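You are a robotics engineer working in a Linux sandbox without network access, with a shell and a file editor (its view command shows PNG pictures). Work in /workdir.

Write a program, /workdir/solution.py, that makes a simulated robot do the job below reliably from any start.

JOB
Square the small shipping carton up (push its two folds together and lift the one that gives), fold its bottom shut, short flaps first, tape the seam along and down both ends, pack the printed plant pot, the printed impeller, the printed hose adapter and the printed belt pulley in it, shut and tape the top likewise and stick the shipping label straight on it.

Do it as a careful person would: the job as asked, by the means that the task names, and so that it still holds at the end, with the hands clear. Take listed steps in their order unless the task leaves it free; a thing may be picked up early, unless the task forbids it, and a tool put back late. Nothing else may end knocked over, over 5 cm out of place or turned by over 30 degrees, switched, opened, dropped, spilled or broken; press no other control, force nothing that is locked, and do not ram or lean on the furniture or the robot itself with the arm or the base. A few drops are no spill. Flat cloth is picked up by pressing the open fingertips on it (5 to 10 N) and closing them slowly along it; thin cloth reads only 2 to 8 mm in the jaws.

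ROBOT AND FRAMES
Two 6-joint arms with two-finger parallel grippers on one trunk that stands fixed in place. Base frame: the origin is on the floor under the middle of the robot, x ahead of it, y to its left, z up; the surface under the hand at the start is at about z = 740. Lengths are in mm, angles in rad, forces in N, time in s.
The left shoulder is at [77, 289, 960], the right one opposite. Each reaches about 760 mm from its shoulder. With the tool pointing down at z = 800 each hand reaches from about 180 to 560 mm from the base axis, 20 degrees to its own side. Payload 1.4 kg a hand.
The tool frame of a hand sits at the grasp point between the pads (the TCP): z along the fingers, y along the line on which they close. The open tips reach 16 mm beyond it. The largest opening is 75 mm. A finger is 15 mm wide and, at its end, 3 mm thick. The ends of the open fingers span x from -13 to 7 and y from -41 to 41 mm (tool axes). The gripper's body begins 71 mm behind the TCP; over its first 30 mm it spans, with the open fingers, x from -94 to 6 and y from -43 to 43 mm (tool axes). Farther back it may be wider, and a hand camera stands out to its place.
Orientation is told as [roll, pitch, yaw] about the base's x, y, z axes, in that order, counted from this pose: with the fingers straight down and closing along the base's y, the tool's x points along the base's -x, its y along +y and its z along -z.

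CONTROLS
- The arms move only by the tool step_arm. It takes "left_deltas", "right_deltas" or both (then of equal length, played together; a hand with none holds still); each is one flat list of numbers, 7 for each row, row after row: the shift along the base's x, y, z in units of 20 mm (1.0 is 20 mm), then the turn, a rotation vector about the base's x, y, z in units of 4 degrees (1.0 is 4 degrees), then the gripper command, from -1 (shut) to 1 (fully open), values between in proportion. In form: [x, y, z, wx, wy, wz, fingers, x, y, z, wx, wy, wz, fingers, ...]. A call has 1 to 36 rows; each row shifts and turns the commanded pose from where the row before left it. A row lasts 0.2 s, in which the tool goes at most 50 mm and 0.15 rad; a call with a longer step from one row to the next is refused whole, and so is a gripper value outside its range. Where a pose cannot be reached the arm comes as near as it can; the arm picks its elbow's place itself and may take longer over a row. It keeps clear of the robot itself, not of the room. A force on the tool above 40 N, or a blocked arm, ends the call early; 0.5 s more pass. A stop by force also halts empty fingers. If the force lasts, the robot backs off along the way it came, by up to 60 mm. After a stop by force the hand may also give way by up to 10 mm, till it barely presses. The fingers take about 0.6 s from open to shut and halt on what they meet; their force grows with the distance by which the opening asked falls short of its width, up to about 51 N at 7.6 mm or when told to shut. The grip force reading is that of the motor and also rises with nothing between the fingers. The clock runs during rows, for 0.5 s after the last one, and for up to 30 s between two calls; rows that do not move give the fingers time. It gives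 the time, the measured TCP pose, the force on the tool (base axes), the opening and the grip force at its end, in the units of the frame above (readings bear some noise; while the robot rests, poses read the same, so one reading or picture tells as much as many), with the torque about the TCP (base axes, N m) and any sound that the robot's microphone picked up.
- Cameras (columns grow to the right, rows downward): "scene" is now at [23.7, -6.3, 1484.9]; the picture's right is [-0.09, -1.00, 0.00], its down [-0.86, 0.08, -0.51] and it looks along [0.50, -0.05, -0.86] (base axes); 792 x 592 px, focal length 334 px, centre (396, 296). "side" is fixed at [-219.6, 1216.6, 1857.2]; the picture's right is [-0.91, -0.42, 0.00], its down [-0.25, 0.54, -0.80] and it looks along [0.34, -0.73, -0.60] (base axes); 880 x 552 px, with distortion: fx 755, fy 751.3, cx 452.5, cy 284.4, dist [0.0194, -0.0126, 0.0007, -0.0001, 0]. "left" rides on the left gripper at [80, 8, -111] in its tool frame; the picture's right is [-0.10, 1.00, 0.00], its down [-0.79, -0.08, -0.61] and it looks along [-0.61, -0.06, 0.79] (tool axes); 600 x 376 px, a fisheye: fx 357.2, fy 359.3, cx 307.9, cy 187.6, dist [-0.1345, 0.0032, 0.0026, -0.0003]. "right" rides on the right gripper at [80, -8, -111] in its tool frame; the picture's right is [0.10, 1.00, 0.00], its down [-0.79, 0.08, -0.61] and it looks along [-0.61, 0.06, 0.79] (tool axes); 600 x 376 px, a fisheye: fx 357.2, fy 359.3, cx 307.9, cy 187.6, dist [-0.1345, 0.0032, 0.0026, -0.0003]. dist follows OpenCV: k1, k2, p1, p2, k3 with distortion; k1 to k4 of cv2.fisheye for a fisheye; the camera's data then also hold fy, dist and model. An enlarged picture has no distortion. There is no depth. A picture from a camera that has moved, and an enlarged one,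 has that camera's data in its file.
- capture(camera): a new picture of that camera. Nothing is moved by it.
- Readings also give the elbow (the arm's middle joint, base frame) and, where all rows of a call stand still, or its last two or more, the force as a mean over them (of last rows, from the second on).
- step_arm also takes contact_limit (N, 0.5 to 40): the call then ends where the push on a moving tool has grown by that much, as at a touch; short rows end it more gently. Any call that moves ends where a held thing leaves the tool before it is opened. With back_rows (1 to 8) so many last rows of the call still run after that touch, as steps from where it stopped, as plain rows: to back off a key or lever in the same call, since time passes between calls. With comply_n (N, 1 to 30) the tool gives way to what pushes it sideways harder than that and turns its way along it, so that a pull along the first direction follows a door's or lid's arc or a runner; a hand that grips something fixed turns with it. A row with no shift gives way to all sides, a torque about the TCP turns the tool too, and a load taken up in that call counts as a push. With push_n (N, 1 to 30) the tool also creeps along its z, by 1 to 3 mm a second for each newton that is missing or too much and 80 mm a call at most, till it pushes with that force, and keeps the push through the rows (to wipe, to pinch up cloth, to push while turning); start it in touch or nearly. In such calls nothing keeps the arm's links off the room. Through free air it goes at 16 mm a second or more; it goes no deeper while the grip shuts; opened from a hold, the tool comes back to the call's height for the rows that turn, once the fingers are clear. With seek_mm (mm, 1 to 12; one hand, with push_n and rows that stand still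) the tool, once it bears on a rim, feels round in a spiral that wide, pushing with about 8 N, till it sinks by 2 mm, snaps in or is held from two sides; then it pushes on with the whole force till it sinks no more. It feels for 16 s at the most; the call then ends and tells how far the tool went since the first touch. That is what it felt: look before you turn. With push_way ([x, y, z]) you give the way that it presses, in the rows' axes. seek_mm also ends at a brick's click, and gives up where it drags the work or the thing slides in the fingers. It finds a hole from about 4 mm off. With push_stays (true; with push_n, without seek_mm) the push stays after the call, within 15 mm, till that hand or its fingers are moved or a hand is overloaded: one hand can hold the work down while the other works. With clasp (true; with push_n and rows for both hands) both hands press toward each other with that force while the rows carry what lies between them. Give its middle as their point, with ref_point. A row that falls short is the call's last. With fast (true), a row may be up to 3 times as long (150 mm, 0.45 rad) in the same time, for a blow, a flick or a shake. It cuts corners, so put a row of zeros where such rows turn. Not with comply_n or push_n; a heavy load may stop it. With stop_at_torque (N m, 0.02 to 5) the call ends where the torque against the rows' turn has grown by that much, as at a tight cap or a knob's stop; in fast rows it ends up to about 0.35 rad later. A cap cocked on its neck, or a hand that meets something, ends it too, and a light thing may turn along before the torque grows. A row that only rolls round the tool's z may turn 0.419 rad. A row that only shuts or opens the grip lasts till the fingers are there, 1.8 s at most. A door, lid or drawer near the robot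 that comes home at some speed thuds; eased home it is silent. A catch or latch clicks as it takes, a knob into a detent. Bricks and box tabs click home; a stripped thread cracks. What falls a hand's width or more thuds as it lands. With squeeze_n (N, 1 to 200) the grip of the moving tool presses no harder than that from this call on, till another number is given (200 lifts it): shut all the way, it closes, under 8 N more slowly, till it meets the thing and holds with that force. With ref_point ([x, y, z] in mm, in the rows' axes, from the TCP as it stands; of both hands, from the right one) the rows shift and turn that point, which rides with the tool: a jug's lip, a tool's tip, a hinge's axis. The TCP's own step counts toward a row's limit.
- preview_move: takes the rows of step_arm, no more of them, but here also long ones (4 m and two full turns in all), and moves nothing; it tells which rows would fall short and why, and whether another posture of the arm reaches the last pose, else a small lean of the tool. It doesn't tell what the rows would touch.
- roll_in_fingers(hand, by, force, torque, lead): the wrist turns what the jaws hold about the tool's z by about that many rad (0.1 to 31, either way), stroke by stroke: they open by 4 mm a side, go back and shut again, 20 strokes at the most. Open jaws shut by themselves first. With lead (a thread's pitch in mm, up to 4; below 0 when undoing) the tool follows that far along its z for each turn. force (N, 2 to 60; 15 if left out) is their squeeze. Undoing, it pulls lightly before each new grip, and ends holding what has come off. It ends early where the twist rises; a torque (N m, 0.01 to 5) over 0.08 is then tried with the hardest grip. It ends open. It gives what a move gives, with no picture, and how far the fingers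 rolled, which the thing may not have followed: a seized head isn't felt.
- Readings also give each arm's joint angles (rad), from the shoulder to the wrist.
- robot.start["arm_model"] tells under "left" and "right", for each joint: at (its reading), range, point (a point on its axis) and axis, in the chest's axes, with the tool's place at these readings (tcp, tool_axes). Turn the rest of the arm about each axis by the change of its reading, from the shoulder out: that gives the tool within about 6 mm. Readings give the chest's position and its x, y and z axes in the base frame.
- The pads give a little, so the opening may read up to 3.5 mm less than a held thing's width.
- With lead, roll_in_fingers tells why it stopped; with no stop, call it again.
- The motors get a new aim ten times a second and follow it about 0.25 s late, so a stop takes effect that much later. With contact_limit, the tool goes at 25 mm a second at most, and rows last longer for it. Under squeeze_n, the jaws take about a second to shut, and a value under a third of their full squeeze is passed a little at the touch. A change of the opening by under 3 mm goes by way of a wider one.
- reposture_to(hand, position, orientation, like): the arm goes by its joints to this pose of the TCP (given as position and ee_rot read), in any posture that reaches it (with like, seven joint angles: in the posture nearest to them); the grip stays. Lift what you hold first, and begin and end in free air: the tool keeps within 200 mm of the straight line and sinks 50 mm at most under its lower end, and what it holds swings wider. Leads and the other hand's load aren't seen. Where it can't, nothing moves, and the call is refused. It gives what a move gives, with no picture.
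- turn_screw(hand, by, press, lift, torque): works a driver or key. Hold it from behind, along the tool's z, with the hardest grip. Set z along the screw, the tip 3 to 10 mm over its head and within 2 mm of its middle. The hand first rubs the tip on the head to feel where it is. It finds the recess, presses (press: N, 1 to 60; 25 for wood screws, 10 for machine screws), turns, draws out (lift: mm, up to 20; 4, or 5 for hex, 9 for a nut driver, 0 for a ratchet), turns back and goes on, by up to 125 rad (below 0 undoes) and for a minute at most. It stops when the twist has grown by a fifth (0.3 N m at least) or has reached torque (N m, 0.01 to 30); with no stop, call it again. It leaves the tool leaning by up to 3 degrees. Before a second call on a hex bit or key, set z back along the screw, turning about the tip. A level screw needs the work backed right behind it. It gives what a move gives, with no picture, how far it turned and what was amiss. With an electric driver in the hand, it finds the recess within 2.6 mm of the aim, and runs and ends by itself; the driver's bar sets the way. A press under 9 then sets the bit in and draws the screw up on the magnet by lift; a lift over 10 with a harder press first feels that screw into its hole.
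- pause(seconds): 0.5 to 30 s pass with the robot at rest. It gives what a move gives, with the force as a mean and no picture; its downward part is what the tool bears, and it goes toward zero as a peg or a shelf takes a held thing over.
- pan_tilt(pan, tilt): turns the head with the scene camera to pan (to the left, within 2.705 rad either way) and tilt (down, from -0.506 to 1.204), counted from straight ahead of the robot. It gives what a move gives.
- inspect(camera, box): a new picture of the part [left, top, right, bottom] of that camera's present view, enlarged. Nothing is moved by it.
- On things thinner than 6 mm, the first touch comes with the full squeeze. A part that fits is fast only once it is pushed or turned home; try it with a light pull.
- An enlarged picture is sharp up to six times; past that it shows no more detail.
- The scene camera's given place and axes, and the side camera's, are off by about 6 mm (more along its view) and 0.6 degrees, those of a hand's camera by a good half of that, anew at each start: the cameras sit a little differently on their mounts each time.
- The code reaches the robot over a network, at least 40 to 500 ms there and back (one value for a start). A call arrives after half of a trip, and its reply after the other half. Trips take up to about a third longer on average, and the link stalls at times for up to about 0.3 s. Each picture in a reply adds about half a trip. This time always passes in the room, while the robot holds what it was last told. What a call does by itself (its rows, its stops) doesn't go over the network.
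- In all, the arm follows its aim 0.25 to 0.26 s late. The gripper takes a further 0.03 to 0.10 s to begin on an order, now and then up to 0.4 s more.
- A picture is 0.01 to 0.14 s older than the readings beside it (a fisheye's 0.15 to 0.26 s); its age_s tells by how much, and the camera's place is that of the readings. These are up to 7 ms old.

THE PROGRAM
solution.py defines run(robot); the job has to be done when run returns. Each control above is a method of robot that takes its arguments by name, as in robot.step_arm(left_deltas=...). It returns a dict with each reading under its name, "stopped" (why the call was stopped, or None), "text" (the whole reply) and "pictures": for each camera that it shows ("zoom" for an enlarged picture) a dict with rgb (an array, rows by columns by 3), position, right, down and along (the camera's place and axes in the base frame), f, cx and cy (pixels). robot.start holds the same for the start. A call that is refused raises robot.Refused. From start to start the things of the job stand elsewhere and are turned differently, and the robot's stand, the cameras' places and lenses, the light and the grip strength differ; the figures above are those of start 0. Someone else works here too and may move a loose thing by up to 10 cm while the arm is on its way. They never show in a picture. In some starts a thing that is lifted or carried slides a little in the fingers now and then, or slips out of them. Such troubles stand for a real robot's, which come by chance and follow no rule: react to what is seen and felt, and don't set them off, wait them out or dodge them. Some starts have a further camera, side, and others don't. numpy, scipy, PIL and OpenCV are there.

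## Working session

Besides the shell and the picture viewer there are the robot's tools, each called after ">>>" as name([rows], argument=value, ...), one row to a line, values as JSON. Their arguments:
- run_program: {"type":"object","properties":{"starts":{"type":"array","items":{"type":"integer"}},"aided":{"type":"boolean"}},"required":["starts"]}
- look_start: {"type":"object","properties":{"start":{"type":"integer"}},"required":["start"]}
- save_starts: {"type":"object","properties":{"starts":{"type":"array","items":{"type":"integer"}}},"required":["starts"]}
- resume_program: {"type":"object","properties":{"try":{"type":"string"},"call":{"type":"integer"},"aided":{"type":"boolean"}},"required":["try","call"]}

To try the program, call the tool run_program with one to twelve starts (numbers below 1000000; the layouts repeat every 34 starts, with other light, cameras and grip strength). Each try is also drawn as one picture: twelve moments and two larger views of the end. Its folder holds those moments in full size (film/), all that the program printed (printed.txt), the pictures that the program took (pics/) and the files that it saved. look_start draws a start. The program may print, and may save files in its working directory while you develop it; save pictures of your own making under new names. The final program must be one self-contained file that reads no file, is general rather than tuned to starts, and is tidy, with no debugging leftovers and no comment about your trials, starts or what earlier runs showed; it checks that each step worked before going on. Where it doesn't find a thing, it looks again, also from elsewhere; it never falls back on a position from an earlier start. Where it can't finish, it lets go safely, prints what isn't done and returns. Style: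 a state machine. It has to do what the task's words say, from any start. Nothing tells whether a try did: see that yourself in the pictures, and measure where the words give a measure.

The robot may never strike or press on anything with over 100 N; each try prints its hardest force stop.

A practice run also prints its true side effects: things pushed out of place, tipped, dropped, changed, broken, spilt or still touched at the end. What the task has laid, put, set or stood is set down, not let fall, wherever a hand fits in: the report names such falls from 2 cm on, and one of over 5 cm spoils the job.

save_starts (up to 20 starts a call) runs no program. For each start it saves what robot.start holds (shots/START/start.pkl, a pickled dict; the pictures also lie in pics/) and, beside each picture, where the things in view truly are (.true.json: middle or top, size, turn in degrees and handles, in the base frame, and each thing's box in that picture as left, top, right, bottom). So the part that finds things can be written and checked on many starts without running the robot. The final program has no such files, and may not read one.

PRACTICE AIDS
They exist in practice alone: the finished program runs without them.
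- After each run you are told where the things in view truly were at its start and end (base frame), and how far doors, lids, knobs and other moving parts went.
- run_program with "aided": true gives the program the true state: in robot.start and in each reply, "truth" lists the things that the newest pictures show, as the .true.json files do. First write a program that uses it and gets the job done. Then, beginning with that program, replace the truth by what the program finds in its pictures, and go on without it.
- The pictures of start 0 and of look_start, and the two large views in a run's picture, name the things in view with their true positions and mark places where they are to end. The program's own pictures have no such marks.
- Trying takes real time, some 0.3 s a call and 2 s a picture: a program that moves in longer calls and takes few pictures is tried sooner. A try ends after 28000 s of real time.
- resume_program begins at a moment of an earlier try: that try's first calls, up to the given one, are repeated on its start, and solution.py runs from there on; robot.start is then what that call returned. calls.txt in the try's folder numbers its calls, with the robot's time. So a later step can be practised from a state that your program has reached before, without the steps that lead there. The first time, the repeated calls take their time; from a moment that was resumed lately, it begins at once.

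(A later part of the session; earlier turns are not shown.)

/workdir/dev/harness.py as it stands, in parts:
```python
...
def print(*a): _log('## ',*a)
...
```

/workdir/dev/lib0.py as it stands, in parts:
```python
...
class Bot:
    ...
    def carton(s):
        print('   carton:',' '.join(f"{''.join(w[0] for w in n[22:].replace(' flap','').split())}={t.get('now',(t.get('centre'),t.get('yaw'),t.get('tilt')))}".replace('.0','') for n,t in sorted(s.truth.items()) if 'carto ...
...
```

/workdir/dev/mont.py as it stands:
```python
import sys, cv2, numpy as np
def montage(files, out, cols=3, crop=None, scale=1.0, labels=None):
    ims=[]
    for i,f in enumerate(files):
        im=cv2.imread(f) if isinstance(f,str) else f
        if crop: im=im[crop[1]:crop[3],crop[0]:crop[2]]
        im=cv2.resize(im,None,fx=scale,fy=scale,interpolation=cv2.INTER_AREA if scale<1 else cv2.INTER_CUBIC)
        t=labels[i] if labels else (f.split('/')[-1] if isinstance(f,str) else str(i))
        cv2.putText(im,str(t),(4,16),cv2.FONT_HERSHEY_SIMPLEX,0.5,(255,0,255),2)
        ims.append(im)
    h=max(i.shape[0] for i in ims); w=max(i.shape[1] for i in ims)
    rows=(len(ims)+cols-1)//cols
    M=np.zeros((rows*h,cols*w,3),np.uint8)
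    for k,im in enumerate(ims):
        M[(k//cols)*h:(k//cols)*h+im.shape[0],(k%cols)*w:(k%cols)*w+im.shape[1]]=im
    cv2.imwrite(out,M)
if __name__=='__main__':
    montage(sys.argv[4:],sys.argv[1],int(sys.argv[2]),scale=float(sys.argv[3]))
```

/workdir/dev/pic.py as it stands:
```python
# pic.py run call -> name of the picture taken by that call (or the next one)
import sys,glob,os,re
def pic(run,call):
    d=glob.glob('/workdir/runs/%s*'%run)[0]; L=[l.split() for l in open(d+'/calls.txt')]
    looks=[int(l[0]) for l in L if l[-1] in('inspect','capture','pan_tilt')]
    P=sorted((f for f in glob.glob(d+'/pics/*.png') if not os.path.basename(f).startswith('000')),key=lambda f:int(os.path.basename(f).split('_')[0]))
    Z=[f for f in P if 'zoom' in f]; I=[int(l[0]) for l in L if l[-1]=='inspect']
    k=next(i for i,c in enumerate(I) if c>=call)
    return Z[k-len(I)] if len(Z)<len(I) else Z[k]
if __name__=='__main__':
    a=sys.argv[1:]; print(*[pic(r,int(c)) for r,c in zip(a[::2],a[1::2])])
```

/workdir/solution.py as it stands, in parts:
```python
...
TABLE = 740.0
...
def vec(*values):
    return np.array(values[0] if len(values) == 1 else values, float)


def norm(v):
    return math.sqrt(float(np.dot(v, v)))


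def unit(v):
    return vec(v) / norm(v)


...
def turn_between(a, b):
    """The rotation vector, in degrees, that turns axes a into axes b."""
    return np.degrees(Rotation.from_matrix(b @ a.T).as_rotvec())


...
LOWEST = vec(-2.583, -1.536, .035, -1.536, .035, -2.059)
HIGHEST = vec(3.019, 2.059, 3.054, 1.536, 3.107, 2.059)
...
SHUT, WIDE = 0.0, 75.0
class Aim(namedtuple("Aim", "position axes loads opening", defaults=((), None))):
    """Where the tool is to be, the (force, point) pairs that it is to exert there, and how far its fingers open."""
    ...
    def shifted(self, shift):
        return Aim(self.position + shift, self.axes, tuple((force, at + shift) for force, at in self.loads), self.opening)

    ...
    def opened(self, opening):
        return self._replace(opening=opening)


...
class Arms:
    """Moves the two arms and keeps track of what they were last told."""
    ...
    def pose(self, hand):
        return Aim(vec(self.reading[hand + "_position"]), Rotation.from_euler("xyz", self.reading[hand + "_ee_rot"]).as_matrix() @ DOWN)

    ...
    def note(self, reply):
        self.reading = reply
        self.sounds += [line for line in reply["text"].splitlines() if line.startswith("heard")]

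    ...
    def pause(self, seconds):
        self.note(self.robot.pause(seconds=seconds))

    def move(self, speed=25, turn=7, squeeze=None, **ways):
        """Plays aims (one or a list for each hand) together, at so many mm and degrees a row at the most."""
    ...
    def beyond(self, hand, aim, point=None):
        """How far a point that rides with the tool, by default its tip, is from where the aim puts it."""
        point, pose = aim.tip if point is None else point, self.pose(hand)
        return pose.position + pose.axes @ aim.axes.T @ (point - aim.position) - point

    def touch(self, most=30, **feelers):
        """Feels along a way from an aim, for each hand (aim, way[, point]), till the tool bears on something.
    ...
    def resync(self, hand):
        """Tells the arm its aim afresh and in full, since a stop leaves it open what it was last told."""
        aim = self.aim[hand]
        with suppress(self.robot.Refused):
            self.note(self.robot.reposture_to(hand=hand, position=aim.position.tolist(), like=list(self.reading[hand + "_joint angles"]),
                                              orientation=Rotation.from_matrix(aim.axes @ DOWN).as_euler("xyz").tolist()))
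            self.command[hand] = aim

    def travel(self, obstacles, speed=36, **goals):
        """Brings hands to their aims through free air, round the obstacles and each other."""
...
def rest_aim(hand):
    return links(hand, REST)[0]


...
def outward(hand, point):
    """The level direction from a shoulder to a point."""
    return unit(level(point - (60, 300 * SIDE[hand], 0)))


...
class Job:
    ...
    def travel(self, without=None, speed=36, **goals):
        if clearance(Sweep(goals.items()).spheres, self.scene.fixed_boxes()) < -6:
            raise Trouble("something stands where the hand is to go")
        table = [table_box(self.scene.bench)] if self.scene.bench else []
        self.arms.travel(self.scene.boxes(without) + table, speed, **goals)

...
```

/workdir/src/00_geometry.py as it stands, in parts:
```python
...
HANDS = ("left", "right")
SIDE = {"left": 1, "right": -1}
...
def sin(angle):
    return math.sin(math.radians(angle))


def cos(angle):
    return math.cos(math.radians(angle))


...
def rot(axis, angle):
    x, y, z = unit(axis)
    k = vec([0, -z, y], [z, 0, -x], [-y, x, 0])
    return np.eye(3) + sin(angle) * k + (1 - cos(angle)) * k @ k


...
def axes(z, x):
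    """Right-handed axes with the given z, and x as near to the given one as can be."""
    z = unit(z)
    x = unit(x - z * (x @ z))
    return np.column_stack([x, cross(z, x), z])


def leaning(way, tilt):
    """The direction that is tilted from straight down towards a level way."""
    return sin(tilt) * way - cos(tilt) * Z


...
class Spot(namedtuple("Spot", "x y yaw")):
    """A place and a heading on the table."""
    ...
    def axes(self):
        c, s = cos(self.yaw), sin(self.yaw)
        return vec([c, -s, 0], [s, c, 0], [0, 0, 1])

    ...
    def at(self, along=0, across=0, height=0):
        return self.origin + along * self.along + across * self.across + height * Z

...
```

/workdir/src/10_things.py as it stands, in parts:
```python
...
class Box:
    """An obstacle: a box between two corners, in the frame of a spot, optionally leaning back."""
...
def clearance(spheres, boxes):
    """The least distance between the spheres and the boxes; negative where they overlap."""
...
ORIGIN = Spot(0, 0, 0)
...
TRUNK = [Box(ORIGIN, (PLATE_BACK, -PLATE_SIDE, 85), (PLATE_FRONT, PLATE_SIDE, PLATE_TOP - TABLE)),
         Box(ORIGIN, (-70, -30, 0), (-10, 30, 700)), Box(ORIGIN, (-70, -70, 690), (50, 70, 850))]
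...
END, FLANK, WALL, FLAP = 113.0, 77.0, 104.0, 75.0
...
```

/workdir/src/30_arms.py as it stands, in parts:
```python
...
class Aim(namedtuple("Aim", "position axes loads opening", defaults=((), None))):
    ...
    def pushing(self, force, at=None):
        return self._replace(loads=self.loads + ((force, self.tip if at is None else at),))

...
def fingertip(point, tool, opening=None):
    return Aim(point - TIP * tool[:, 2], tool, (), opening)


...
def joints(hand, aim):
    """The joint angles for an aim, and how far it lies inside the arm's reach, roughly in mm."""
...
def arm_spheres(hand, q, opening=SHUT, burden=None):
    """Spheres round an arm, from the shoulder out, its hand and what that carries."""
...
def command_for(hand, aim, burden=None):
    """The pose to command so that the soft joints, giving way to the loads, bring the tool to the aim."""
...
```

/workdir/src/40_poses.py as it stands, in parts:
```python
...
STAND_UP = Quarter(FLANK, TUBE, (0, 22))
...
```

```bash
cd /workdir; a=$(python3 dev/pic.py 091_start2 89 94); b=$(python3 dev/pic.py 091_start3 111 116); python3 dev/mont.py view/a.png 2 0.8 $a $b; echo $a $b
```

```text
/workdir/runs/091_start2/pics/109_zoom.png /workdir/runs/091_start3/pics/136_zoom.png
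```

View /workdir/view/a.png

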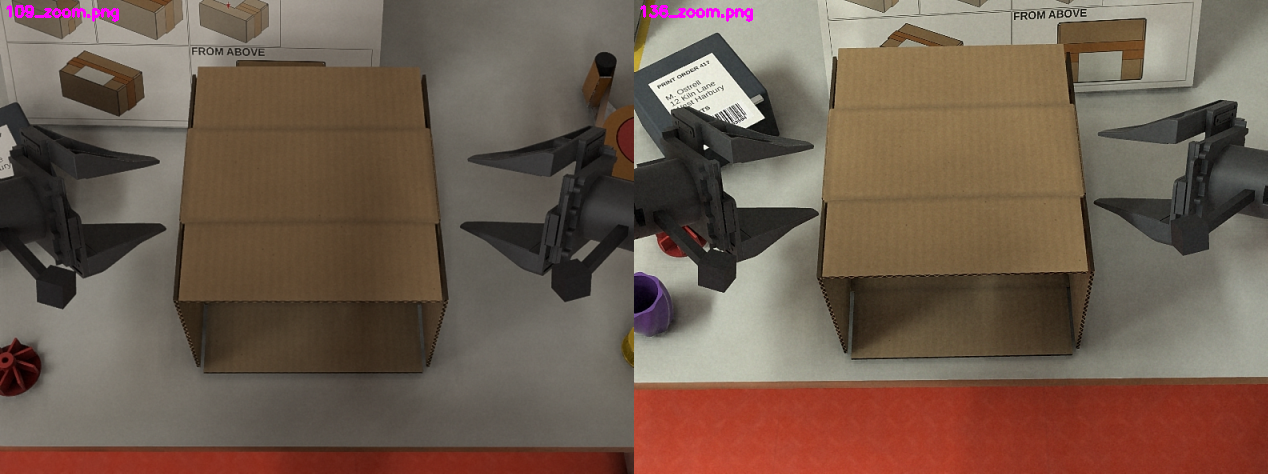

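```bash
cd /workdir; cat dev/pic.py; a=$(python3 dev/pic.py 091_start2 94); b=$(python3 dev/pic.py 091_start3 116); python3 dev/mont.py view/a.png 2 0.8 $a $b; echo $a $b
```

```text
# pic.py run call -> name of the picture taken by that call (or the next one)
import sys,glob,os,re
def pic(run,call):
    d=glob.glob('/workdir/runs/%s*'%run)[0]; L=[l.split() for l in open(d+'/calls.txt')]
    looks=[int(l[0]) for l in L if l[-1] in('inspect','capture','pan_tilt')]
    P=sorted((f for f in glob.glob(d+'/pics/*.png') if not os.path.basename(f).startswith('000')),key=lambda f:int(os.path.basename(f).split('_')[0]))
    Z=[f for f in P if 'zoom' in f]; I=[int(l[0]) for l in L if l[-1]=='inspect']
    k=next(i for i,c in enumerate(I) if c>=call)
    return Z[k-len(I)] if len(Z)<len(I) else Z[k]
if __name__=='__main__':
    a=sys.argv[1:]; print(*[pic(r,int(c)) for r,c in zip(a[::2],a[1::2])])
/workdir/runs/091_start2/pics/115_zoom.png /workdir/runs/091_start3/pics/142_zoom.png
```

View /workdir/view/a.png

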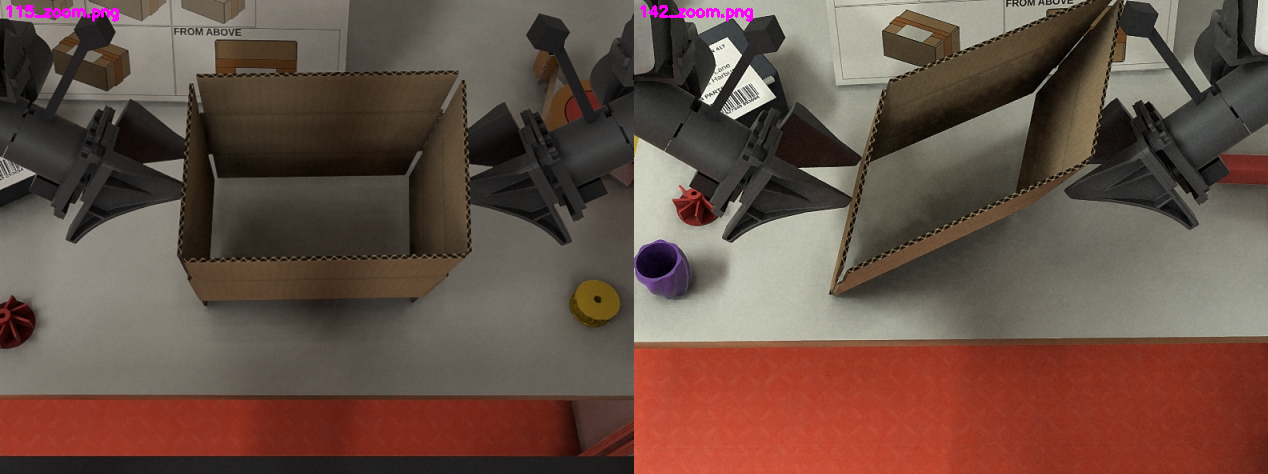

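```bash
cd /workdir; cat dev/lib.py | head -40; cat > /tmp/a.py <<'E'
exec(open('/workdir/dev/lib.py').read())
table=[Box(ORIGIN,(160,-900,-40),(900,900,0))]
def ca(hand,carton,a,l0,l1,axle,share,lift,gap=0,q=STAND_UP):
    inward, turn = -SIDE[hand] * carton.along, rot(carton.along, 90 * share)
    tool = axes(cos(a) * leaning(carton.across, l0+(l1-l0) * share) + sin(a) * inward, inward)
    height = q.beyond * sin(90 * share) + q.below * cos(90 * share) + lift
    point = carton.at(SIDE[hand] * (END + gap), 0, height) + turn @ (axle[0] * carton.across + axle[1] * Z)
    return fingertip(point, tool, 62).pushing(5.5 * inward)
def ev(c,a,l0,l1,axle,share,lift,gap=0):
    r=[]
    for h in HANDS:
        aim=ca(h,c,a,l0,l1,axle,share,lift,gap); q,sp=joints(h,aim); S=arm_spheres(h,q,62)
        cm=command_for(h,aim); sp2=joints(h,cm)[1]
        j=int(np.argmin(np.minimum(q-LOWEST,HIGHEST-q)))
        r.append((min(sp,sp2),clearance(S,TRUNK),clearance(S,table),j))
    k=min(r); return '%4d(j%d)%4d%4d'%(k[0],k[3]+1,min(x[1] for x in r),min(x[2] for x in r))
for a in (51,56,60,65):
  for l0,l1 in ((56,-24),(66,-24),(75,-15),(60,-30),(50,-40)):
    print(a,l0,l1,' | '.join(ev(Spot(x,y,90),a,l0,l1,(0,10),s,lf,g) for x,y,s,lf,g in ((450,-10,0,0,22),(510,-10,0,0,22),(450,-50,0,0,22),(410,-20,.6,35,0),(385,-30,1,35,0),(410,0,1,35,0),(460,0,1,35,0),(460,0,1,0,22))))
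E
python3 /tmp/a.py; grep -h "^plan" runs/091*/log.txt | cut -c1-70
```

```text
import sys,glob,json,time,os,pickle
exec(compile(''.join(open(f).read() for f in sorted(glob.glob('/workdir/src/*.py'))),'src','exec'))
np.set_printoptions(precision=1,suppress=True,linewidth=170,legacy='1.25') if np.__version__>='2' else np.set_printoptions(precision=1,suppress=True,linewidth=170)
def load(f):
    f=f[:-4] if f.endswith('.png') else f
    p={k:(np.array(v) if isinstance(v,list) else v) for k,v in json.load(open(f+'.json')).items()}
    p['rgb']=cv2.imread(f+'.png')[...,::-1]; return p
def draw(v,bodies,im=None):
    im=np.clip(v.rgb[...,::-1]*1.3,0,255).astype(np.uint8).copy() if im is None else im
    for b in bodies: cv2.polylines(im,[cv2.convexHull((v.pixels(b)*16).astype(np.int32))],True,(255,255,0),1,cv2.LINE_AA,4)
    return im
51 56 -24   94(j6)  70  29 |   95(j6)  67  29 |   75(j6)  69  29 |   64(j6)  80 156 |   54(j4)  72 119 |   61(j4)  70 119 |   27(j4)  63 119 |   33(j4)  59  84
51 66 -24   54(j4)  66  27 |   95(j4)  64  27 |   42(j4)  66  27 |   64(j6)  80 153 |   54(j4)  72 119 |   61(j4)  70 119 |   27(j4)  63 119 |   33(j4)  59  84
51 75 -15    3(j4)  62  27 |   47(j4)  61  27 |   -2(j4)  62  27 |   65(j6)  81 148 |   55(j6)  75 125 |   83(j6)  73 125 |   71(j4)  67 125 |   77(j4)  64  90
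51 60 -30   89(j4)  69  28 |   95(j6)  66  28 |   74(j4)  68  28 |   64(j6)  79 158 |   31(j4)  70 115 |   35(j4)  68 115 |   -1(j4)  59 115 |    4(j4)  56  80
51 50 -40   94(j6)  71  31 |   94(j6)  68  31 |   72(j6)  71  31 |   64(j6)  77 159 |   -5(j4)  66 110 |   -6(j4)  63 110 |  -52(j4)  53 110 |  -45(j4)  49  75
56 56 -24   94(j5)  68  24 |   95(j5)  65  24 |   76(j5)  67  24 |   66(j6)  79 147 |   58(j6)  72 111 |   70(j4)  70 111 |   38(j4)  63 111 |   40(j4)  59  76
56 66 -24   63(j4)  65  24 |   94(j5)  62  24 |   48(j4)  64  24 |   66(j6)  79 145 |   58(j6)  72 111 |   70(j4)  70 111 |   38(j4)  63 111 |   40(j4)  59  76
56 75 -15   14(j4)  61  24 |   57(j4)  59  24 |    5(j4)  61  24 |   68(j6)  80 139 |   55(j6)  74 116 |   87(j6)  73 116 |   80(j4)  67 116 |   81(j4)  63  81
56 60 -30   93(j5)  67  24 |   95(j5)  64  24 |   75(j5)  66  24 |   66(j6)  78 149 |   36(j4)  70 108 |   45(j4)  68 108 |    9(j4)  60 108 |   12(j4)  56  73
56 50 -40   95(j5)  69  26 |   96(j5)  66  26 |   74(j6)  69  26 |   66(j6)  76 150 |    1(j4)  66 103 |    4(j4)  64 103 |  -37(j4)  54 103 |  -33(j4)  50  68
60 56 -24   80(j5)  67  21 |   81(j5)  63  21 |   63(j5)  66  21 |   67(j6)  78 140 |   57(j6)  71 104 |   77(j4)  70 104 |   45(j4)  63 104 |   44(j4)  59  69
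60 66 -24   70(j4)  64  21 |   80(j5)  61  21 |   52(j4)  63  21 |   68(j6)  78 138 |   57(j6)  71 104 |   77(j4)  70 104 |   45(j4)  63 104 |   44(j4)  59  69
60 75 -15   23(j4)  61  22 |   65(j4)  58  22 |   12(j4)  60  22 |   69(j6)  79 133 |   55(j6)  73 109 |   90(j6)  72 109 |   86(j4)  66 109 |   85(j4)  62  74
60 60 -30   79(j5)  66  20 |   81(j5)  62  20 |   61(j5)  65  20 |   67(j6)  78 142 |   41(j4)  69 102 |   52(j4)  68 102 |   18(j4)  60 102 |   18(j4)  56  67
60 50 -40   81(j5)  68  21 |   82(j5)  64  21 |   67(j5)  67  21 |   67(j6)  76 143 |    6(j4)  66  98 |   12(j4)  64  98 |  -26(j4)  55  98 |  -25(j4)  51  63
65 56 -24   63(j5)  65  16 |   65(j5)  61  16 |   48(j5)  64  16 |   67(j6)  77 132 |   53(j6)  70  96 |   75(j5)  69  96 |   55(j4)  62  96 |   49(j4)  58  61
65 66 -24   61(j5)  62  17 |   63(j5)  59  17 |   43(j5)  61  17 |   68(j6)  77 129 |   53(j6)  70  96 |   75(j5)  69  96 |   55(j4)  62  96 |   49(j4)  58  61
65 75 -15   34(j4)  60  20 |   62(j5)  57  20 |   21(j4)  59  20 |   69(j6)  78 125 |   51(j6)  72 101 |   75(j5)  71 101 |   75(j5)  65 101 |   78(j5)  61  66
65 60 -30   62(j5)  64  16 |   64(j5)  60  16 |   46(j5)  63  16 |   67(j6)  76 133 |   45(j4)  69  94 |   62(j4)  67  94 |   29(j4)  60  94 |   24(j4)  56  59
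65 50 -40   64(j5)  66  15 |   66(j5)  61  15 |   52(j5)  65  15 |   67(j6)  75 135 |   12(j4)  66  91 |   23(j4)  64  91 |  -12(j4)  56  91 |  -16(j4)  52  56
plan 470,-60,90 378,-40,90 446,-80,135 464,-507,-130 bench 247,392,0 b
plan 446,0,90 402,-20,90 446,-80,135 542,-381,45 bench 297,440,0 board
plan 446,-20,90 378,20,90 446,-80,135 395,-495,-130 bench 248,392,0 bo
plan 484,-20,90 432,0,90 476,-60,135 542,-450,-100 bench 346,394,0 boa
plan 470,20,90 394,20,90 446,-80,135 530,-417,-107 bench 298,442,0 boa
plan 476,40,90 386,-20,90 446,-80,135 530,-405,-107 bench 296,442,0 bo
plan 470,20,90 386,-40,90 446,-80,135 530,-417,-107 bench 297,442,0 bo
plan 446,-20,90 386,-40,90 446,-80,135 542,-405,45 bench 246,443,0 boa
plan 484,80,90 438,0,90 476,-60,135 383,-384,-92 bench 345,442,0 board
plan 498,0,90 438,0,90 476,-60,135 554,-438,-93 bench 346,394,0 board 
plan 522,-20,90 416,20,90 446,-80,135 338,-438,-93 bench 297,392,0 boa
plan 484,-60,90 394,40,90 446,-80,135 473,-507,-130 bench 247,392,0 bo
```

```bash
cd /workdir; for s in 22 17 0; do echo "=== $s"; awk '/^== fold_short/{n++} n==1' runs/091_start$s/log.txt | grep -v "resync\|let_go\|draw_back" | sed 's/ in [0-9,-]*//; s/ w[0-9.]*//g' | cut -c1-200 | head -13; done; for s in 2 8; do echo "=== $s"; awk '/^== fold_short/{n++} n==1' runs/091_start$s/log.txt | grep -v "resync\|let_go\|draw_back" | sed 's/ in [0-9,-]*//; s/ w[0-9.]*//g' | cut -c1-200 | head -13; done
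```

```text
=== 22
== fold_short_flaps call 153
   > fit_carton #154 438,-3,87 [ 1.7 -1. ] q0.95 | C 362,0,866 y-93.0 t90 bb=0 fb=0 lb=0 lw=91 rb=0 rw=91
#155 282s fold_short:537 tra |l 445,149,963 e0,2,0 F-6,1,0 |r 430,-153,965 e-1,-1,2 F2,0,2
   > fit_carton #156 438,-3,87 [] q0.94 | C 362,0,866 y-93.0 t90 bb=0 bw=88 fb=0 lb=0 lt=0 lw=91 rb=0 rt=0 rw=91
#157 284s fold_short:545 fol |l 447,138,921 e3,1,3 F0,1,1
#158 289s fold_short:546 fol |l 447,114,919 e4,2,1 F2,2,0 |r 435,-60,915 e-1,1,10 F2,1,3
#159 295s fold_short:547 fol |l 439,63,903 e-2,7,-3 F3,-1,3
#160 297s fold_short:549 fol |l 448,82,900 e6,-5,34 F-2,0,12 |r 425,-117,867 e-9,-25,1 F5,4,1
##  fold_short_flaps: the short flaps did not go down
== recover call 160
=== 17
== fold_short_flaps call 134
   > fit_carton #135 385,-38,90 [-2.1  0.3] q0.96 | C 308,-39,866 y-90.0 t90 bb=0 bw=90 fb=0 lb=0 lw=89 rb=0 rw=89
#136 276s fold_short:537 tra |l 385,115,964 e0,4,1 F3,0,1 |r 386,-190,963 e0,-2,0 F-2,-1,-1
   > fit_carton #137 385,-38,90 [] q0.95 | C 308,-39,866 y-90.0 t90 bb=0 bw=90 fb=0 lb=0 lt=0 lw=89 rb=0 rt=0 rw=89
#138 278s fold_short:545 fol |l 384,103,920 e-1,2,2 F4,2,2
#139 282s fold_short:546 fol |l 383,80,917 e-2,3,-1 F-1,1,1 |r 389,-95,912 e4,1,6 F0,1,6
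#140 288s fold_short:547 fol |l 383,36,912 e-2,15,6 F4,0,10
#141 290s fold_short:549 fol |l 378,81,862 e-7,29,-4 F4,-3,0 |r 379,-152,864 e-6,-25,-2 F4,2,1
##  fold_short_flaps: the short flaps did not go down
== recover call 141
=== 0
== fold_short_flaps call 147
   > fit_carton #148 408,-28,78 [5.  0.6] q0.97 | C 331,-12,866 y-103.0 t90 bb=0 fb=1 lb=1 lw=94 rb=0 rw=94
#149 326s fold_short:537 tra |l 438,121,965 e-1,2,2 F2,0,2 |r 377,-176,964 e1,-2,1 F0,0,0
   > fit_carton #150 407,-28,77 [] q0.97 | C 331,-12,866 y-103.0 t90 bb=0 bw=85 fb=1 lb=1 lt=0 lw=94 rb=0 rt=-1 rw=94
#151 328s fold_short:545 fol |l 438,111,920 e1,2,2 F2,0,3
#152 332s fold_short:546 fol |l 433,88,915 e2,4,-3 F3,1,0 |r 399,-84,910 e4,1,4 F1,1,5
#153 338s fold_short:547 fol |l 423,34,911 e3,4,6 F6,-3,8
#154 340s fold_short:549 fol |l 433,56,907 e7,-4,40 F-3,2,13 |r 376,-140,864 e-13,-25,-2 F3,2,0
##  fold_short_flaps: the short flaps did not go down
== recover call 154
=== 2
== fold_short_flaps call 103
   > fit_carton #104 378,-26,91 [1.8 0.2] q0.96 | C 302,-25,866 y-89.0 t90 bb=0 fb=0 lb=0 lw=86 rb=0 rw=86
#105 203s fold_short:537 tra |l 376,124,964 e0,1,1 F-1,1,1 |r 381,-176,963 e-1,-1,0 F-7,1,-4
   > fit_carton #106 379,-26,91 [] q0.96 | C 302,-25,866 y-89.0 t90 bb=0 bw=93 fb=0 lb=0 lt=0 lw=86 rb=0 rt=0 rw=86
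#107 205s fold_short:545 fol |l 376,114,920 e1,0,2 F0,0,0
#108 209s fold_short:546 fol |l 377,91,920 e1,3,2 F0,1,1 |r 383,-88,911 e3,-4,5 F2,0,5
#109 215s fold_short:547 fol |l 378,33,912 e1,0,6 F1,-1,5
#110 217s fold_short:549 fol |l 376,69,867 e-1,5,1 F1,-3,0 |r 380,-121,868 e0,-5,2 F-8,-2,-1
#112 228s fold_short:553 fol |l 378,42,944 e1,0,0 F3,-2,2 |r 380,-94,942 e1,0,-1 F1,1,-2
#113 229s fold_short:554 fol |l 375,86,985 e-1,-1,-3 F-3,1,-3 |r 380,-139,985 e-1,-1,-3 F-8,1,-4
#114 233s fold_short:555 tra |l 394,300,1220 e0,0,0 F1,-1,1 |r 394,-299,1219 e0,1,-1 F1,-2,5
== fold_long_flaps call 114
   > fit_carton #115 381,-30,90 [ 0.8 -1.8] q0.97 | C 305,-28,866 y-90.0 t90 bb=-1 fb=0 lb=99 lw=88 rb=95 rw=88
=== 8
== fold_short_flaps call 122
   > fit_carton #123 395,39,91 [-1.8 -0.1] q0.98 | C 318,39,866 y-89.0 t90 bb=0 bw=91 fb=0 lb=0 lw=88 rb=0 rw=88
#124 248s fold_short:537 tra |l 393,190,964 e0,2,1 F-3,1,1 |r 398,-116,966 e2,-6,3 F-2,1,1
   > fit_carton #125 395,39,91 [] q0.98 | C 318,39,866 y-89.0 t90 bb=0 bw=91 fb=0 lb=0 lt=0 lw=88 rb=0 rt=0 rw=88
#126 250s fold_short:545 fol |l 394,181,919 e0,3,1 F1,0,3
#127 255s fold_short:546 fol |l 394,155,917 e0,1,-1 F3,1,0 |r 400,-19,915 e4,1,10 F1,1,5
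#128 261s fold_short:547 fol |l 396,95,914 e2,-3,8 F1,-1,7
#129 263s fold_short:549 fol |l 393,126,870 e-1,-3,4 F-2,-2,3 |r 395,-60,867 e-1,-9,1 F-3,1,0
#131 274s fold_short:553 fol |l 396,107,942 e2,-1,-1 F3,-1,1 |r 397,-32,944 e1,-3,1 F3,2,1
#132 276s fold_short:554 fol |l 392,153,983 e-1,1,-5 F-1,-1,-1 |r 397,-77,986 e0,-3,-2 F9,4,3
#133 280s fold_short:555 tra |l 393,299,1218 e-1,-1,-2 F0,-1,-2 |r 394,-302,1221 e0,-2,1 F0,0,2
== fold_long_flaps call 133
   > fit_carton #134 396,32,91 [ 1.  -0.5] q0.98 | C 320,31,866 y-89.0 t90 bb=0 bw=89 fb=0 lb=104 lw=90 rb=102 rw=90
```

```bash
cd /workdir; for s in 8; do echo "=== $s"; grep "^== \|^## " runs/091_start$s/log.txt | cut -c1-160 | tail -22; awk '/^== fold_short/{n++} n==2' runs/091_start$s/log.txt | grep -v "resync" | sed 's/ in [0-9,-]*//; s/ w[0-9.]*//g' | cut -c1-200 | head -16; done; grep "^plan" runs/091_start8/log.txt
```

```text
=== 8
== turn_over call 240
== turn_over call 250
== spread_flaps call 252
== pack call 261
== pack call 285
##  pack: the belt pulley was not under the hand
== recover call 289
== pack call 296
== pack call 322
== pack call 348
== pack call 375
== fold_short_flaps call 375
##  fold_short_flaps: the move ended early: stopped in row 2 (left hand): the force on the tool passed its limit at 40 N (the readings are from after the stop);
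== recover call 382
== fold_short_flaps call 389
##  fold_short_flaps: the move ended early: stopped in row 2 (left hand): the force on the tool passed its limit at 40 N (the readings are from after the stop);
== recover call 396
== fold_short_flaps call 403
##  fold_short_flaps: the move ended early: stopped in row 2 (left hand): the force on the tool passed its limit at 40 N (the readings are from after the stop);
== recover call 419
== fold_short_flaps call 426
== stopped
== fold_short_flaps call 375
   > fit_carton #376 404,38,89 [9.6 3.3] q0.95 | C 481,39,792 y-91.0 t90 bt=0 ft=2 lt=-11 rt=-8
#377 782s fold_short:537 tra |l 408,201,880 e2,2,3 F1,0,2 |r 403,-125,880 e2,-3,2 F0,-1,2
   > fit_carton #378 404,39,89 [] q0.95 | C 481,39,792 y-91.0 t90 bt=0 bw=91 ft=2 lb=93 lt=-11 lw=88 rb=93 rt=-8 rw=88
#379 784s fold_short:545 fol |l 408,180,846 e2,2,1 F-2,0,2
#380 789s fold_short:546 fol |l 410,170,837 e4,17,-8 F3,5,0 |r 407,-65,879 e5,-45,46 F-6,-14,24
#381 795s fold_short:547 fol |l 404,202,877 e-1,105,44 F-2,22,30
   ! stoppedrow 2 (left hand): the force on the tool passed its limit at 40 N (the readings are from after the stop); the commanded pose is now the measured one
#382 796s fold_short:549 fol |l 400,216,885 e0,0,0 F-2,3,2 |r 422,-48,882 e0,0,0 F2,-1,2
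##  fold_short_flaps: the move ended early: stoppedrow 2 (left hand): the force on the tool passed its limit at 40 N (the readings are from after the stop); the commanded pose is now the measured one
== recover call 382
#384 800s draw_back:118 dra |l 405,202,928 e5,-10,-12 F-1,1,-2
#385 803s draw_back:118 dra |r 422,-50,961 e0,2,-7 F3,2,1
#386 806s let_go:104 tra |l 398,285,1211 e4,-15,-9 F0,-1,2
#388 811s let_go:104 tra |r 393,-296,1216 e-1,4,-4 F0,0,0
plan 484,-60,90 394,40,90 446,-80,135 473,-507,-130 bench 247,392,0 board 682,-44,0 mount [ 3.5  1.7  9.7 -0.3 -0.3  0.3]
```

```bash
cd /workdir; cat /tmp/x.py; cat mk; ls runs | tail -5
```

```text
def run(robot):
    np.set_printoptions(precision=2,suppress=True,linewidth=170)
    arms=Arms(robot); out=open('log.txt','w')
    def rep(h,tag):
        c=arms.command[h]; p=arms.pose(h)
        print(tag,'t%.1f lead %.0f ang %.1f'%(arms.reading['time_s'],norm(c.position-p.position),norm(turn_between(p.axes,c.axes))),'dq',joints(h,c)[0]-joints(h,p)[0],'F',np.round(arms.reading[h+'_wrist_force']),file=out,flush=True)
    arms.travel([],**{h:rest_aim(h).opened(SHUT) for h in HANDS})
    h='right'
    for P,tilt,mode in (((560,-20),40,'zero1'),((560,-20),40,'zero3'),((560,-20),40,'rev'),((560,-20),40,'fine'),((480,-60),42,'fine'),((480,-60),42,'one')):
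        way=outward(h,vec(*P,0)); 
        def aim(z): return fingertip(vec(*P,TABLE+z),axes(leaning(way,tilt),-way),SHUT)
        try:
            arms.travel([],**{h:aim(50)}); z=20-arms.touch(**{h:(aim(20),-Z)})[h]
            print('==',P,tilt,mode,file=out)
            A=aim(z).pushing(-16*Z)
            if mode=='fine':
                for f in np.arange(8,20,.5):
                    arms.move(8,**{h:aim(z).pushing(-f*Z)}); rep(h,'f%.1f'%f)
            elif mode=='one':
                for f in (9,10,11,12,13,14,15):
                    arms.move(15,**{h:aim(z+3)}); arms.move(10,**{h:aim(z).pushing(-f*Z)}); rep(h,'f%.1f'%f)
            else:
                arms.move(10,**{h:{'zero1':[A,A],'zero3':[A]*4,'rev':[A,aim(z).pushing(-15.5*Z)]}[mode]}); rep(h,'end')
                arms.move(10,**{h:arms.aim[h]}); rep(h,'still')
                arms.move(10,left=rest_aim('left').shifted(vec(0,10,0))); rep(h,'other')
        except Trouble as t:
            print('  !!',str(t)[:110],file=out,flush=True)
        with suppress(Trouble): arms.move(15,**{h:aim(60)})
#!/bin/bash
# mk [stop_state] [patch code]   dev build;   mk final   plain build
cd /workdir
if [ "$1" = final ]; then cat src/*.py > solution.py; else
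(cat src/*.py; echo; echo "_STOP='$1'"; echo "_PATCH='''$2 '''"; echo "_JOBLINE=$(grep -n '    def run(self)' src/60_job.py | cut -d: -f1)"; cat dev/harness.py) > solution.py; fi
python3 -m py_compile solution.py && python3 -m pyflakes solution.py 2>/dev/null | grep -v '_R\b' | head; date +%T
091_start4
091_start8
092_start0
093_start0
094_start0
```

```bash
cd /workdir; cat > /tmp/x.py <<'E'

MOST_LEAD=1000
class Opt:
    def __init__(s,r): s.r=r; s.o={}; s.Refused=r.Refused; s.start=r.start
    def __getattr__(s,n): return getattr(s.r,n)
    def step_arm(s,**k):
        o,s.o=s.o,{}
        return s.r.step_arm(**k,**o)
def run(robot):
    np.set_printoptions(precision=1,suppress=True,linewidth=170)
    robot=Opt(robot); arms=Arms(robot); out=open('log.txt','w')
    def rep(h,tag,text=False):
        c=arms.command[h]; p=arms.pose(h)
        print(tag,'t%.1f lead %.0f'%(arms.reading['time_s'],norm(c.position-p.position)),'err',arms.beyond(h,arms.aim[h]),'rot',turn_between(arms.aim[h].axes,p.axes),'F',np.round(arms.reading[h+'_wrist_force']),file=out,flush=True)
        if text: print('     ',' / '.join(l for l in arms.reading['text'].split('\n') if not l.startswith(('left_','right_','chest','head','time')))[:420],file=out,flush=True)
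    arms.travel([],**{h:rest_aim(h).opened(SHUT) for h in HANDS})
    h='right'; P=(560,-20); tilt=40
    for o in (dict(push_n=18,push_way=[0,0,-1],push_stays=True),dict(push_n=18,push_way=[0,0,-1]),dict(comply_n=30),dict(contact_limit=40),dict(fast=True),dict(stop_at_torque=5)):
        way=outward(h,vec(*P,0)); 
        def aim(z): return fingertip(vec(*P,TABLE+z),axes(leaning(way,tilt),-way),SHUT)
        try:
            arms.travel([],**{h:aim(50)}); arms.resync(h); z=20-arms.touch(**{h:(aim(20),-Z)})[h]
            print('==',o,file=out)
            arms.move(8,**{h:aim(z).pushing(-5*Z)}); rep(h,'pre')
            robot.o=o
            arms.move(10,**{h:aim(z).pushing(-18*Z)}); rep(h,'press',True)
            arms.move(10,left=rest_aim('left').shifted(vec(0,10,0))); arms.move(10,left=rest_aim('left')); rep(h,'other')
            arms.move(15,**{h:[aim(z),aim(z+40)]}); rep(h,'lifted',True)
        except Trouble as t:
            print('  !!',str(t)[:110],file=out,flush=True)
        with suppress(Trouble): arms.move(15,**{h:aim(60)}); arms.resync(h)
E
cat src/[0-4]*.py /tmp/x.py > solution.py
```

```text
(no output)
```

>>> run_program(starts=[0], aided=true)

```text
start 0: the program ran to its end; ended at 102 s after 68 calls; force stops 0; side effects: none; picture: runs/095_start0/film.png
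truly, at the start (base frame, mm): small shipping carton middle [407.0, -21.0, 742.0], turned -72.0 degrees; printed plant pot middle [387.0, 366.0, 764.0], turned 66.0 degrees; small shipping carton inside top [364.0, -34.0, 818.0], turned -72.0 degrees; printed impeller middle [389.0, 205.0, 753.0], turned 149.0 degrees; printed hose adapter middle [301.0, -304.0, 759.0], turned -127.0 degrees; printed belt pulley middle [286.0, -426.0, 751.0], turned -105.0 degrees; shipping label middle [524.0, 278.0, 815.0], turned -57.0 degrees; small shipping carton back bottom flap middle [368.0, -191.0, 751.0], turned to 0.0 degrees (shut 90.0, open 0.0); small shipping carton front bottom flap middle [322.0, -48.0, 742.0], turned to 0.0 degrees (shut 90.0, open 0.0); small shipping carton left bottom flap middle [315.0, -13.0, 748.0], turned to 0.0 degrees (shut 90.0, open 0.0); small shipping carton back wall middle [453.0, -163.0, 751.0], turned to 178.0 degrees (shut 90.0, open 0.0); small shipping carton left wall middle [396.0, 13.0, 748.0], turned to 2.0 degrees (shut 90.0, open 0.0); small shipping carton left top flap middle [477.0, 39.0, 748.0], turned to 0.0 degrees (shut 90.0, open 0.0); small shipping carton back top flap middle [537.0, -136.0, 751.0], turned to 0.0 degrees (shut 90.0, open 0.0); small shipping carton front top flap middle [491.0, 7.0, 742.0], turned to 0.0 degrees (shut 90.0, open 0.0); label feeder middle [546.0, 292.0, 777.0], turned -57.0 degrees
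truly, at the end (base frame, mm): small shipping carton middle [404.0, -22.0, 742.0], turned -72.0 degrees; printed plant pot middle [387.0, 366.0, 764.0], turned 66.0 degrees; small shipping carton inside top [362.0, -36.0, 818.0], turned -72.0 degrees; printed impeller middle [389.0, 205.0, 753.0], turned 149.0 degrees; printed hose adapter middle [301.0, -304.0, 759.0], turned -127.0 degrees; printed belt pulley middle [286.0, -426.0, 751.0], turned -105.0 degrees; shipping label middle [524.0, 278.0, 815.0], turned -57.0 degrees; small shipping carton front top flap middle [489.0, 5.0, 742.0], turned to 0.0 degrees (shut 90.0, open 0.0); small shipping carton left top flap middle [474.0, 37.0, 748.0], turned to 0.0 degrees (shut 90.0, open 0.0); small shipping carton back top flap middle [535.0, -138.0, 751.0], turned to 0.0 degrees (shut 90.0, open 0.0); leaflet middle [717.0, -33.0, 873.0], turned -86.0 degrees; small shipping carton left wall middle [394.0, 11.0, 748.0], turned to 2.0 degrees (shut 90.0, open 0.0); small shipping carton back wall middle [450.0, -165.0, 751.0], turned to 178.0 degrees (shut 90.0, open 0.0); small shipping carton front bottom flap middle [320.0, -49.0, 742.0], turned to 0.0 degrees (shut 90.0, open 0.0); small shipping carton left bottom flap middle [313.0, -15.0, 748.0], turned to 0.0 degrees (shut 90.0, open 0.0); small shipping carton back bottom flap middle [366.0, -192.0, 751.0], turned to 0.0 degrees (shut 90.0, open 0.0)
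truly, parts that move: small shipping carton back bottom flap turns from 90 (shut) to 0 (open) degrees: 0 at the start, 0 to 0 on the way, 0 at the end; small shipping carton front bottom flap turns from 90 (shut) to 0 (open) degrees: 0 at the start, 0 to 0 on the way, 0 at the end; small shipping carton left bottom flap turns from 90 (shut) to 0 (open) degrees: 0 at the start, 0 to 0 on the way, 0 at the end; small shipping carton back wall turns from 90 (shut) to 0 (open) degrees: 178 at the start, 178 to 178 on the way, 178 at the end; small shipping carton left wall turns from 90 (shut) to 0 (open) degrees: 2 at the start, 2 to 2 on the way, 2 at the end; small shipping carton left top flap turns from 90 (shut) to 0 (open) degrees: 0 at the start, 0 to 0 on the way, 0 at the end; small shipping carton back top flap turns from 90 (shut) to 0 (open) degrees: 0 at the start, 0 to 0 on the way, 0 at the end; small shipping carton front top flap turns from 90 (shut) to 0 (open) degrees: 0 at the start, 0 to 0 on the way, 0 at the end
```

```bash
cd /workdir; cat runs/095_start0/log.txt
```

```text
== {'push_n': 18, 'push_way': [0, 0, -1], 'push_stays': True}
pre t16.1 lead 43 err [-0.2  0.9 -1. ] rot [-0.  -0.3 -0. ] F [-4. -4.  6.]
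  !! the move ended early: stopped in row 11 (right hand): the arm was blocked (hand on something outside); the com
== {'push_n': 18, 'push_way': [0, 0, -1]}
pre t31.4 lead 44 err [ 1.   0.2 -0.2] rot [-0.1 -0.2 -0. ] F [3. 1. 4.]
  !! the move ended early: stopped in row 11 (right hand): the arm was blocked (hand on something outside); the com
== {'comply_n': 30}
pre t46.8 lead 44 err [ 0.6  0.2 -0.8] rot [-0.  -0.2 -0.2] F [2. 1. 4.]
  !! the move ended early: stopped in row 11 (right hand): the arm was blocked (hand on something outside); the com
== {'contact_limit': 40}
pre t62.4 lead 44 err [ 0.4  0.7 -0.7] rot [-0.  -0.3  0.1] F [6. 2. 2.]
  !! the move ended early: stopped in row 11 (right hand): the arm was blocked (hand on something outside); the com
== {'fast': True}
pre t80.2 lead 43 err [-1.  -0.2 -0.4] rot [-0.1 -0.3  0.1] F [4. 2. 4.]
  !! the move ended early: stopped in row 11 (right hand): the arm was blocked (hand on something outside); the com
== {'stop_at_torque': 5}
pre t96.4 lead 42 err [-1.2 -0.9 -1. ] rot [-0.3  0.2 -0.1] F [2. 1. 5.]
  !! the move ended early: stopped in row 11 (right hand): the arm was blocked (hand on something outside); the com
```

```bash
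cd /workdir; python3 - <<'E'
s=open('/tmp/x.py').read()
a=s.index("    h='right'; P=")
s=s[:a]+'''    h='right'; P=(560,-20); tilt=40
    for stays,mode,rows in ((True,'lead',20),(True,'lead',1),(True,'down',20),(False,'lead',20)):
        way=outward(h,vec(*P,0)); 
        def aim(z): return fingertip(vec(*P,TABLE+z),axes(leaning(way,tilt),-way),SHUT)
        try:
            arms.travel([],**{h:aim(50)}); arms.resync(h); z=20-arms.touch(**{h:(aim(20),-Z)})[h]
            print('==',stays,mode,rows,file=out)
            arms.move(8,**{h:aim(z).pushing(-6*Z)}); rep(h,'pre')
            full=command_for(h,aim(z).pushing(-15*Z)); c=arms.command[h]; lead=full.position-c.position; print('lead',lead,file=out)
            w=unit(lead) if mode=='lead' else -Z
            shift=lead-(lead@w)*w; turn=turn_between(c.axes,full.axes)
            n=max(rows,int(norm(turn)/8)+1)
            arms.note(robot.step_arm(right_deltas=[float(v) for v in [*shift/n/20,*turn/n/4,-1]*n],push_n=float(15*-w[2]),push_way=w.tolist(),push_stays=stays))
            arms.command[h]=Aim(c.position+shift,full.axes)
            rep(h,'press',True)
            arms.move(10,left=rest_aim('left').shifted(vec(0,10,0))); arms.move(10,left=rest_aim('left')); rep(h,'other')
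            arms.pause(5); rep(h,'paused')
            arms.move(15,**{h:[aim(z),aim(z+40)]}); rep(h,'lifted',True)
        except Trouble as t:
            print('  !!',str(t)[:110],file=out,flush=True)
        with suppress(Trouble): arms.move(15,**{h:aim(60)}); arms.resync(h)
'''
open('/tmp/x.py','w').write(s)
E
cat src/[0-4]*.py /tmp/x.py > solution.py
```

```text
(no output)
```

>>> resume_program(try="095_start0", call=1, aided=true)

```text
start 0: the program ran to its end; ended at 109 s after 60 calls; force stops 0; side effects: none; picture: runs/096_start0/film.png
truly, at the start (base frame, mm): small shipping carton middle [407.0, -21.0, 742.0], turned -72.0 degrees; printed plant pot middle [387.0, 366.0, 764.0], turned 66.0 degrees; small shipping carton inside top [364.0, -34.0, 818.0], turned -72.0 degrees; printed impeller middle [389.0, 205.0, 753.0], turned 149.0 degrees; printed hose adapter middle [301.0, -304.0, 759.0], turned -127.0 degrees; printed belt pulley middle [286.0, -426.0, 751.0], turned -105.0 degrees; shipping label middle [524.0, 278.0, 815.0], turned -57.0 degrees; small shipping carton back bottom flap middle [368.0, -191.0, 751.0], turned to 0.0 degrees (shut 90.0, open 0.0); small shipping carton front bottom flap middle [322.0, -48.0, 742.0], turned to 0.0 degrees (shut 90.0, open 0.0); small shipping carton left bottom flap middle [315.0, -13.0, 748.0], turned to 0.0 degrees (shut 90.0, open 0.0); small shipping carton back wall middle [453.0, -163.0, 751.0], turned to 178.0 degrees (shut 90.0, open 0.0); small shipping carton left wall middle [396.0, 13.0, 748.0], turned to 2.0 degrees (shut 90.0, open 0.0); small shipping carton left top flap middle [477.0, 39.0, 748.0], turned to 0.0 degrees (shut 90.0, open 0.0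); small shipping carton back top flap middle [537.0, -136.0, 751.0], turned to 0.0 degrees (shut 90.0, open 0.0); small shipping carton front top flap middle [491.0, 7.0, 742.0], turned to 0.0 degrees (shut 90.0, open 0.0); label feeder middle [546.0, 292.0, 777.0], turned -57.0 degrees
truly, at the end (base frame, mm): small shipping carton middle [369.0, -39.0, 742.0], turned -74.0 degrees; printed plant pot middle [387.0, 366.0, 764.0], turned 66.0 degrees; small shipping carton inside top [326.0, -51.0, 818.0], turned -74.0 degrees; printed impeller middle [389.0, 205.0, 753.0], turned 149.0 degrees; printed hose adapter middle [289.0, -308.0, 759.0], turned -130.0 degrees; printed belt pulley middle [286.0, -426.0, 751.0], turned -105.0 degrees; shipping label middle [524.0, 278.0, 815.0], turned -57.0 degrees; small shipping carton front top flap middle [455.0, -15.0, 742.0], turned to 0.3 degrees (shut 90.0, open 0.0); small shipping carton left top flap middle [441.0, 18.0, 748.0], turned to 0.0 degrees (shut 90.0, open 0.0); leaflet middle [717.0, -33.0, 873.0], turned -86.0 degrees; small shipping carton back top flap middle [496.0, -159.0, 751.0], turned to 0.5 degrees (shut 90.0, open 0.0); small shipping carton left wall middle [360.0, -5.0, 748.0], turned to 2.0 degrees (shut 90.0, open 0.0); small shipping carton back wall middle [410.0, -183.0, 751.0], turned to 178.0 degrees (shut 90.0, open 0.0); small shipping carton front bottom flap middle [284.0, -63.0, 742.0], turned to 0.1 degrees (shut 90.0, open 0.0); small shipping carton left bottom flap middle [278.0, -28.0, 748.0], turned to 0.0 degrees (shut 90.0, open 0.0); small shipping carton back bottom flap middle [325.0, -207.0, 751.0], turned to 0.0 degrees (shut 90.0, open 0.0)
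truly, parts that move: small shipping carton back bottom flap turns from 90 (shut) to 0 (open) degrees: 0 at the start, 0 to 0 on the way, 0 at the end; small shipping carton front bottom flap turns from 90 (shut) to 0 (open) degrees: 0 at the start, 0 to 0.1 on the way, 0.1 at the end; small shipping carton left bottom flap turns from 90 (shut) to 0 (open) degrees: 0 at the start, 0 to 0 on the way, 0 at the end; small shipping carton back wall turns from 90 (shut) to 0 (open) degrees: 178 at the start, 178 to 178 on the way, 178 at the end; small shipping carton left wall turns from 90 (shut) to 0 (open) degrees: 2 at the start, 2 to 2 on the way, 2 at the end; small shipping carton left top flap turns from 90 (shut) to 0 (open) degrees: 0 at the start, 0 to 0 on the way, 0 at the end; small shipping carton back top flap turns from 90 (shut) to 0 (open) degrees: 0 at the start, 0 to 0.5 on the way, 0.5 at the end; small shipping carton front top flap turns from 90 (shut) to 0 (open) degrees: 0 at the start, 0 to 0.3 on the way, 0.3 at the end
```

```bash
cd /workdir; cat runs/096_*/log.txt
```

```text
== True lead 20
pre t17.6 lead 51 err [-1.3  0.1 -0.7] rot [-0.4  0.1  0.1] F [1. 0. 8.]
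lead [-52.6 -29.4 -46.5]
press t22.3 lead 50 err [-3.  -2.1 -1.3] rot [-2.5  4.   0.1] F [-1. -0. 12.]
      right joints allow a turn about the tool's z of: [2.094, -2.094]
other t24.0 lead 50 err [-2.1 -3.9 -1.8] rot [-2.3  3.6 -0. ] F [ 2.  2. 15.]
paused t29.6 lead 48 err [-3.4 -3.  -2.3] rot [-1.7  2.5  0.1] F [ 1.  1. 14.]
lifted t31.7 lead 60 err [-39.3 -22.5 -39. ] rot [ 0.5 -0.8 -0.1] F [ 4.  2. -2.]
      right joints allow a turn about the tool's z of: [2.094, -2.094]
== True lead 1
pre t43.5 lead 52 err [ 0.6 -1.3 -0.4] rot [-0.   0.  -0.1] F [6. 4. 4.]
lead [-52.6 -29.4 -46.4]
press t44.5 lead 56 err [-1.7 -0.6  1.8] rot [-5.7  9.8  0. ] F [4. 1. 6.]
      right joints allow a turn about the tool's z of: [2.094, -2.094]
other t46.8 lead 54 err [-1.5 -1.2  1.3] rot [-4.6  7.9  0. ] F [ 6.  2. 10.]
paused t52.4 lead 54 err [-1.4 -1.7  1. ] rot [-4.7  8.   0. ] F [ 2.  1. 10.]
lifted t54.5 lead 23 err [-15.4  -8.2 -14.8] rot [ 0.   0.  -0.1] F [ 4.  1. -2.]
      right joints allow a turn about the tool's z of: [2.094, -2.094]
== True down 20
pre t66.3 lead 52 err [ 0.6 -0.6 -0.9] rot [ 0.1 -0.1 -0. ] F [1. 2. 4.]
lead [-52.6 -29.4 -46.5]
press t71.6 lead 109 err [4.4 2.7 2.1] rot [ 0.7 -1.2 -0.1] F [1. 0. 0.]
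      right joints allow a turn about the tool's z of: [2.094, -2.094] / stops so far: 1 / stopped in row 20 (right hand): the arm was blocked (hand on something outside); the commanded pose is now the measured one
other t73.3 lead 106 err [1.5 1.3 0.3] rot [ 0.4 -0.5 -0.1] F [ 0. -0. -0.]
paused t79.0 lead 105 err [1.5 1.2 0.3] rot [ 0.3 -0.5 -0.1] F [ 1.  0. -0.]
lifted t81.6 lead 96 err [83.8 45.5 32.2] rot [  9.4 -17.3  -0.1] F [ 5.  3. -2.]
      right joints allow a turn about the tool's z of: [2.094, -2.094] / stops so far: 1
== False lead 20
pre t92.5 lead 51 err [-0.2 -2.1 -1.2] rot [-0.3 -0.   0.1] F [-3. -2.  7.]
lead [-52.6 -29.4 -46.5]
press t97.1 lead 50 err [-2.9 -3.2 -1.6] rot [-2.6  4.3  0.1] F [-2. -2. 13.]
      right joints allow a turn about the tool's z of: [2.094, -2.094] / stops so far: 1
other t98.8 lead 50 err [-2.9 -3.  -1.5] rot [-2.6  4.3  0.1] F [-2. -2. 14.]
paused t104.5 lead 50 err [-2.9 -3.  -1.5] rot [-2.6  4.3  0.1] F [-2. -2. 13.]
lifted t106.6 lead 52 err [-33.4 -19.7 -34.1] rot [ 0.1 -0.1 -0.1] F [ 2.  1. -3.]
      right joints allow a turn about the tool's z of: [2.094, -2.094] / stops so far: 1
```

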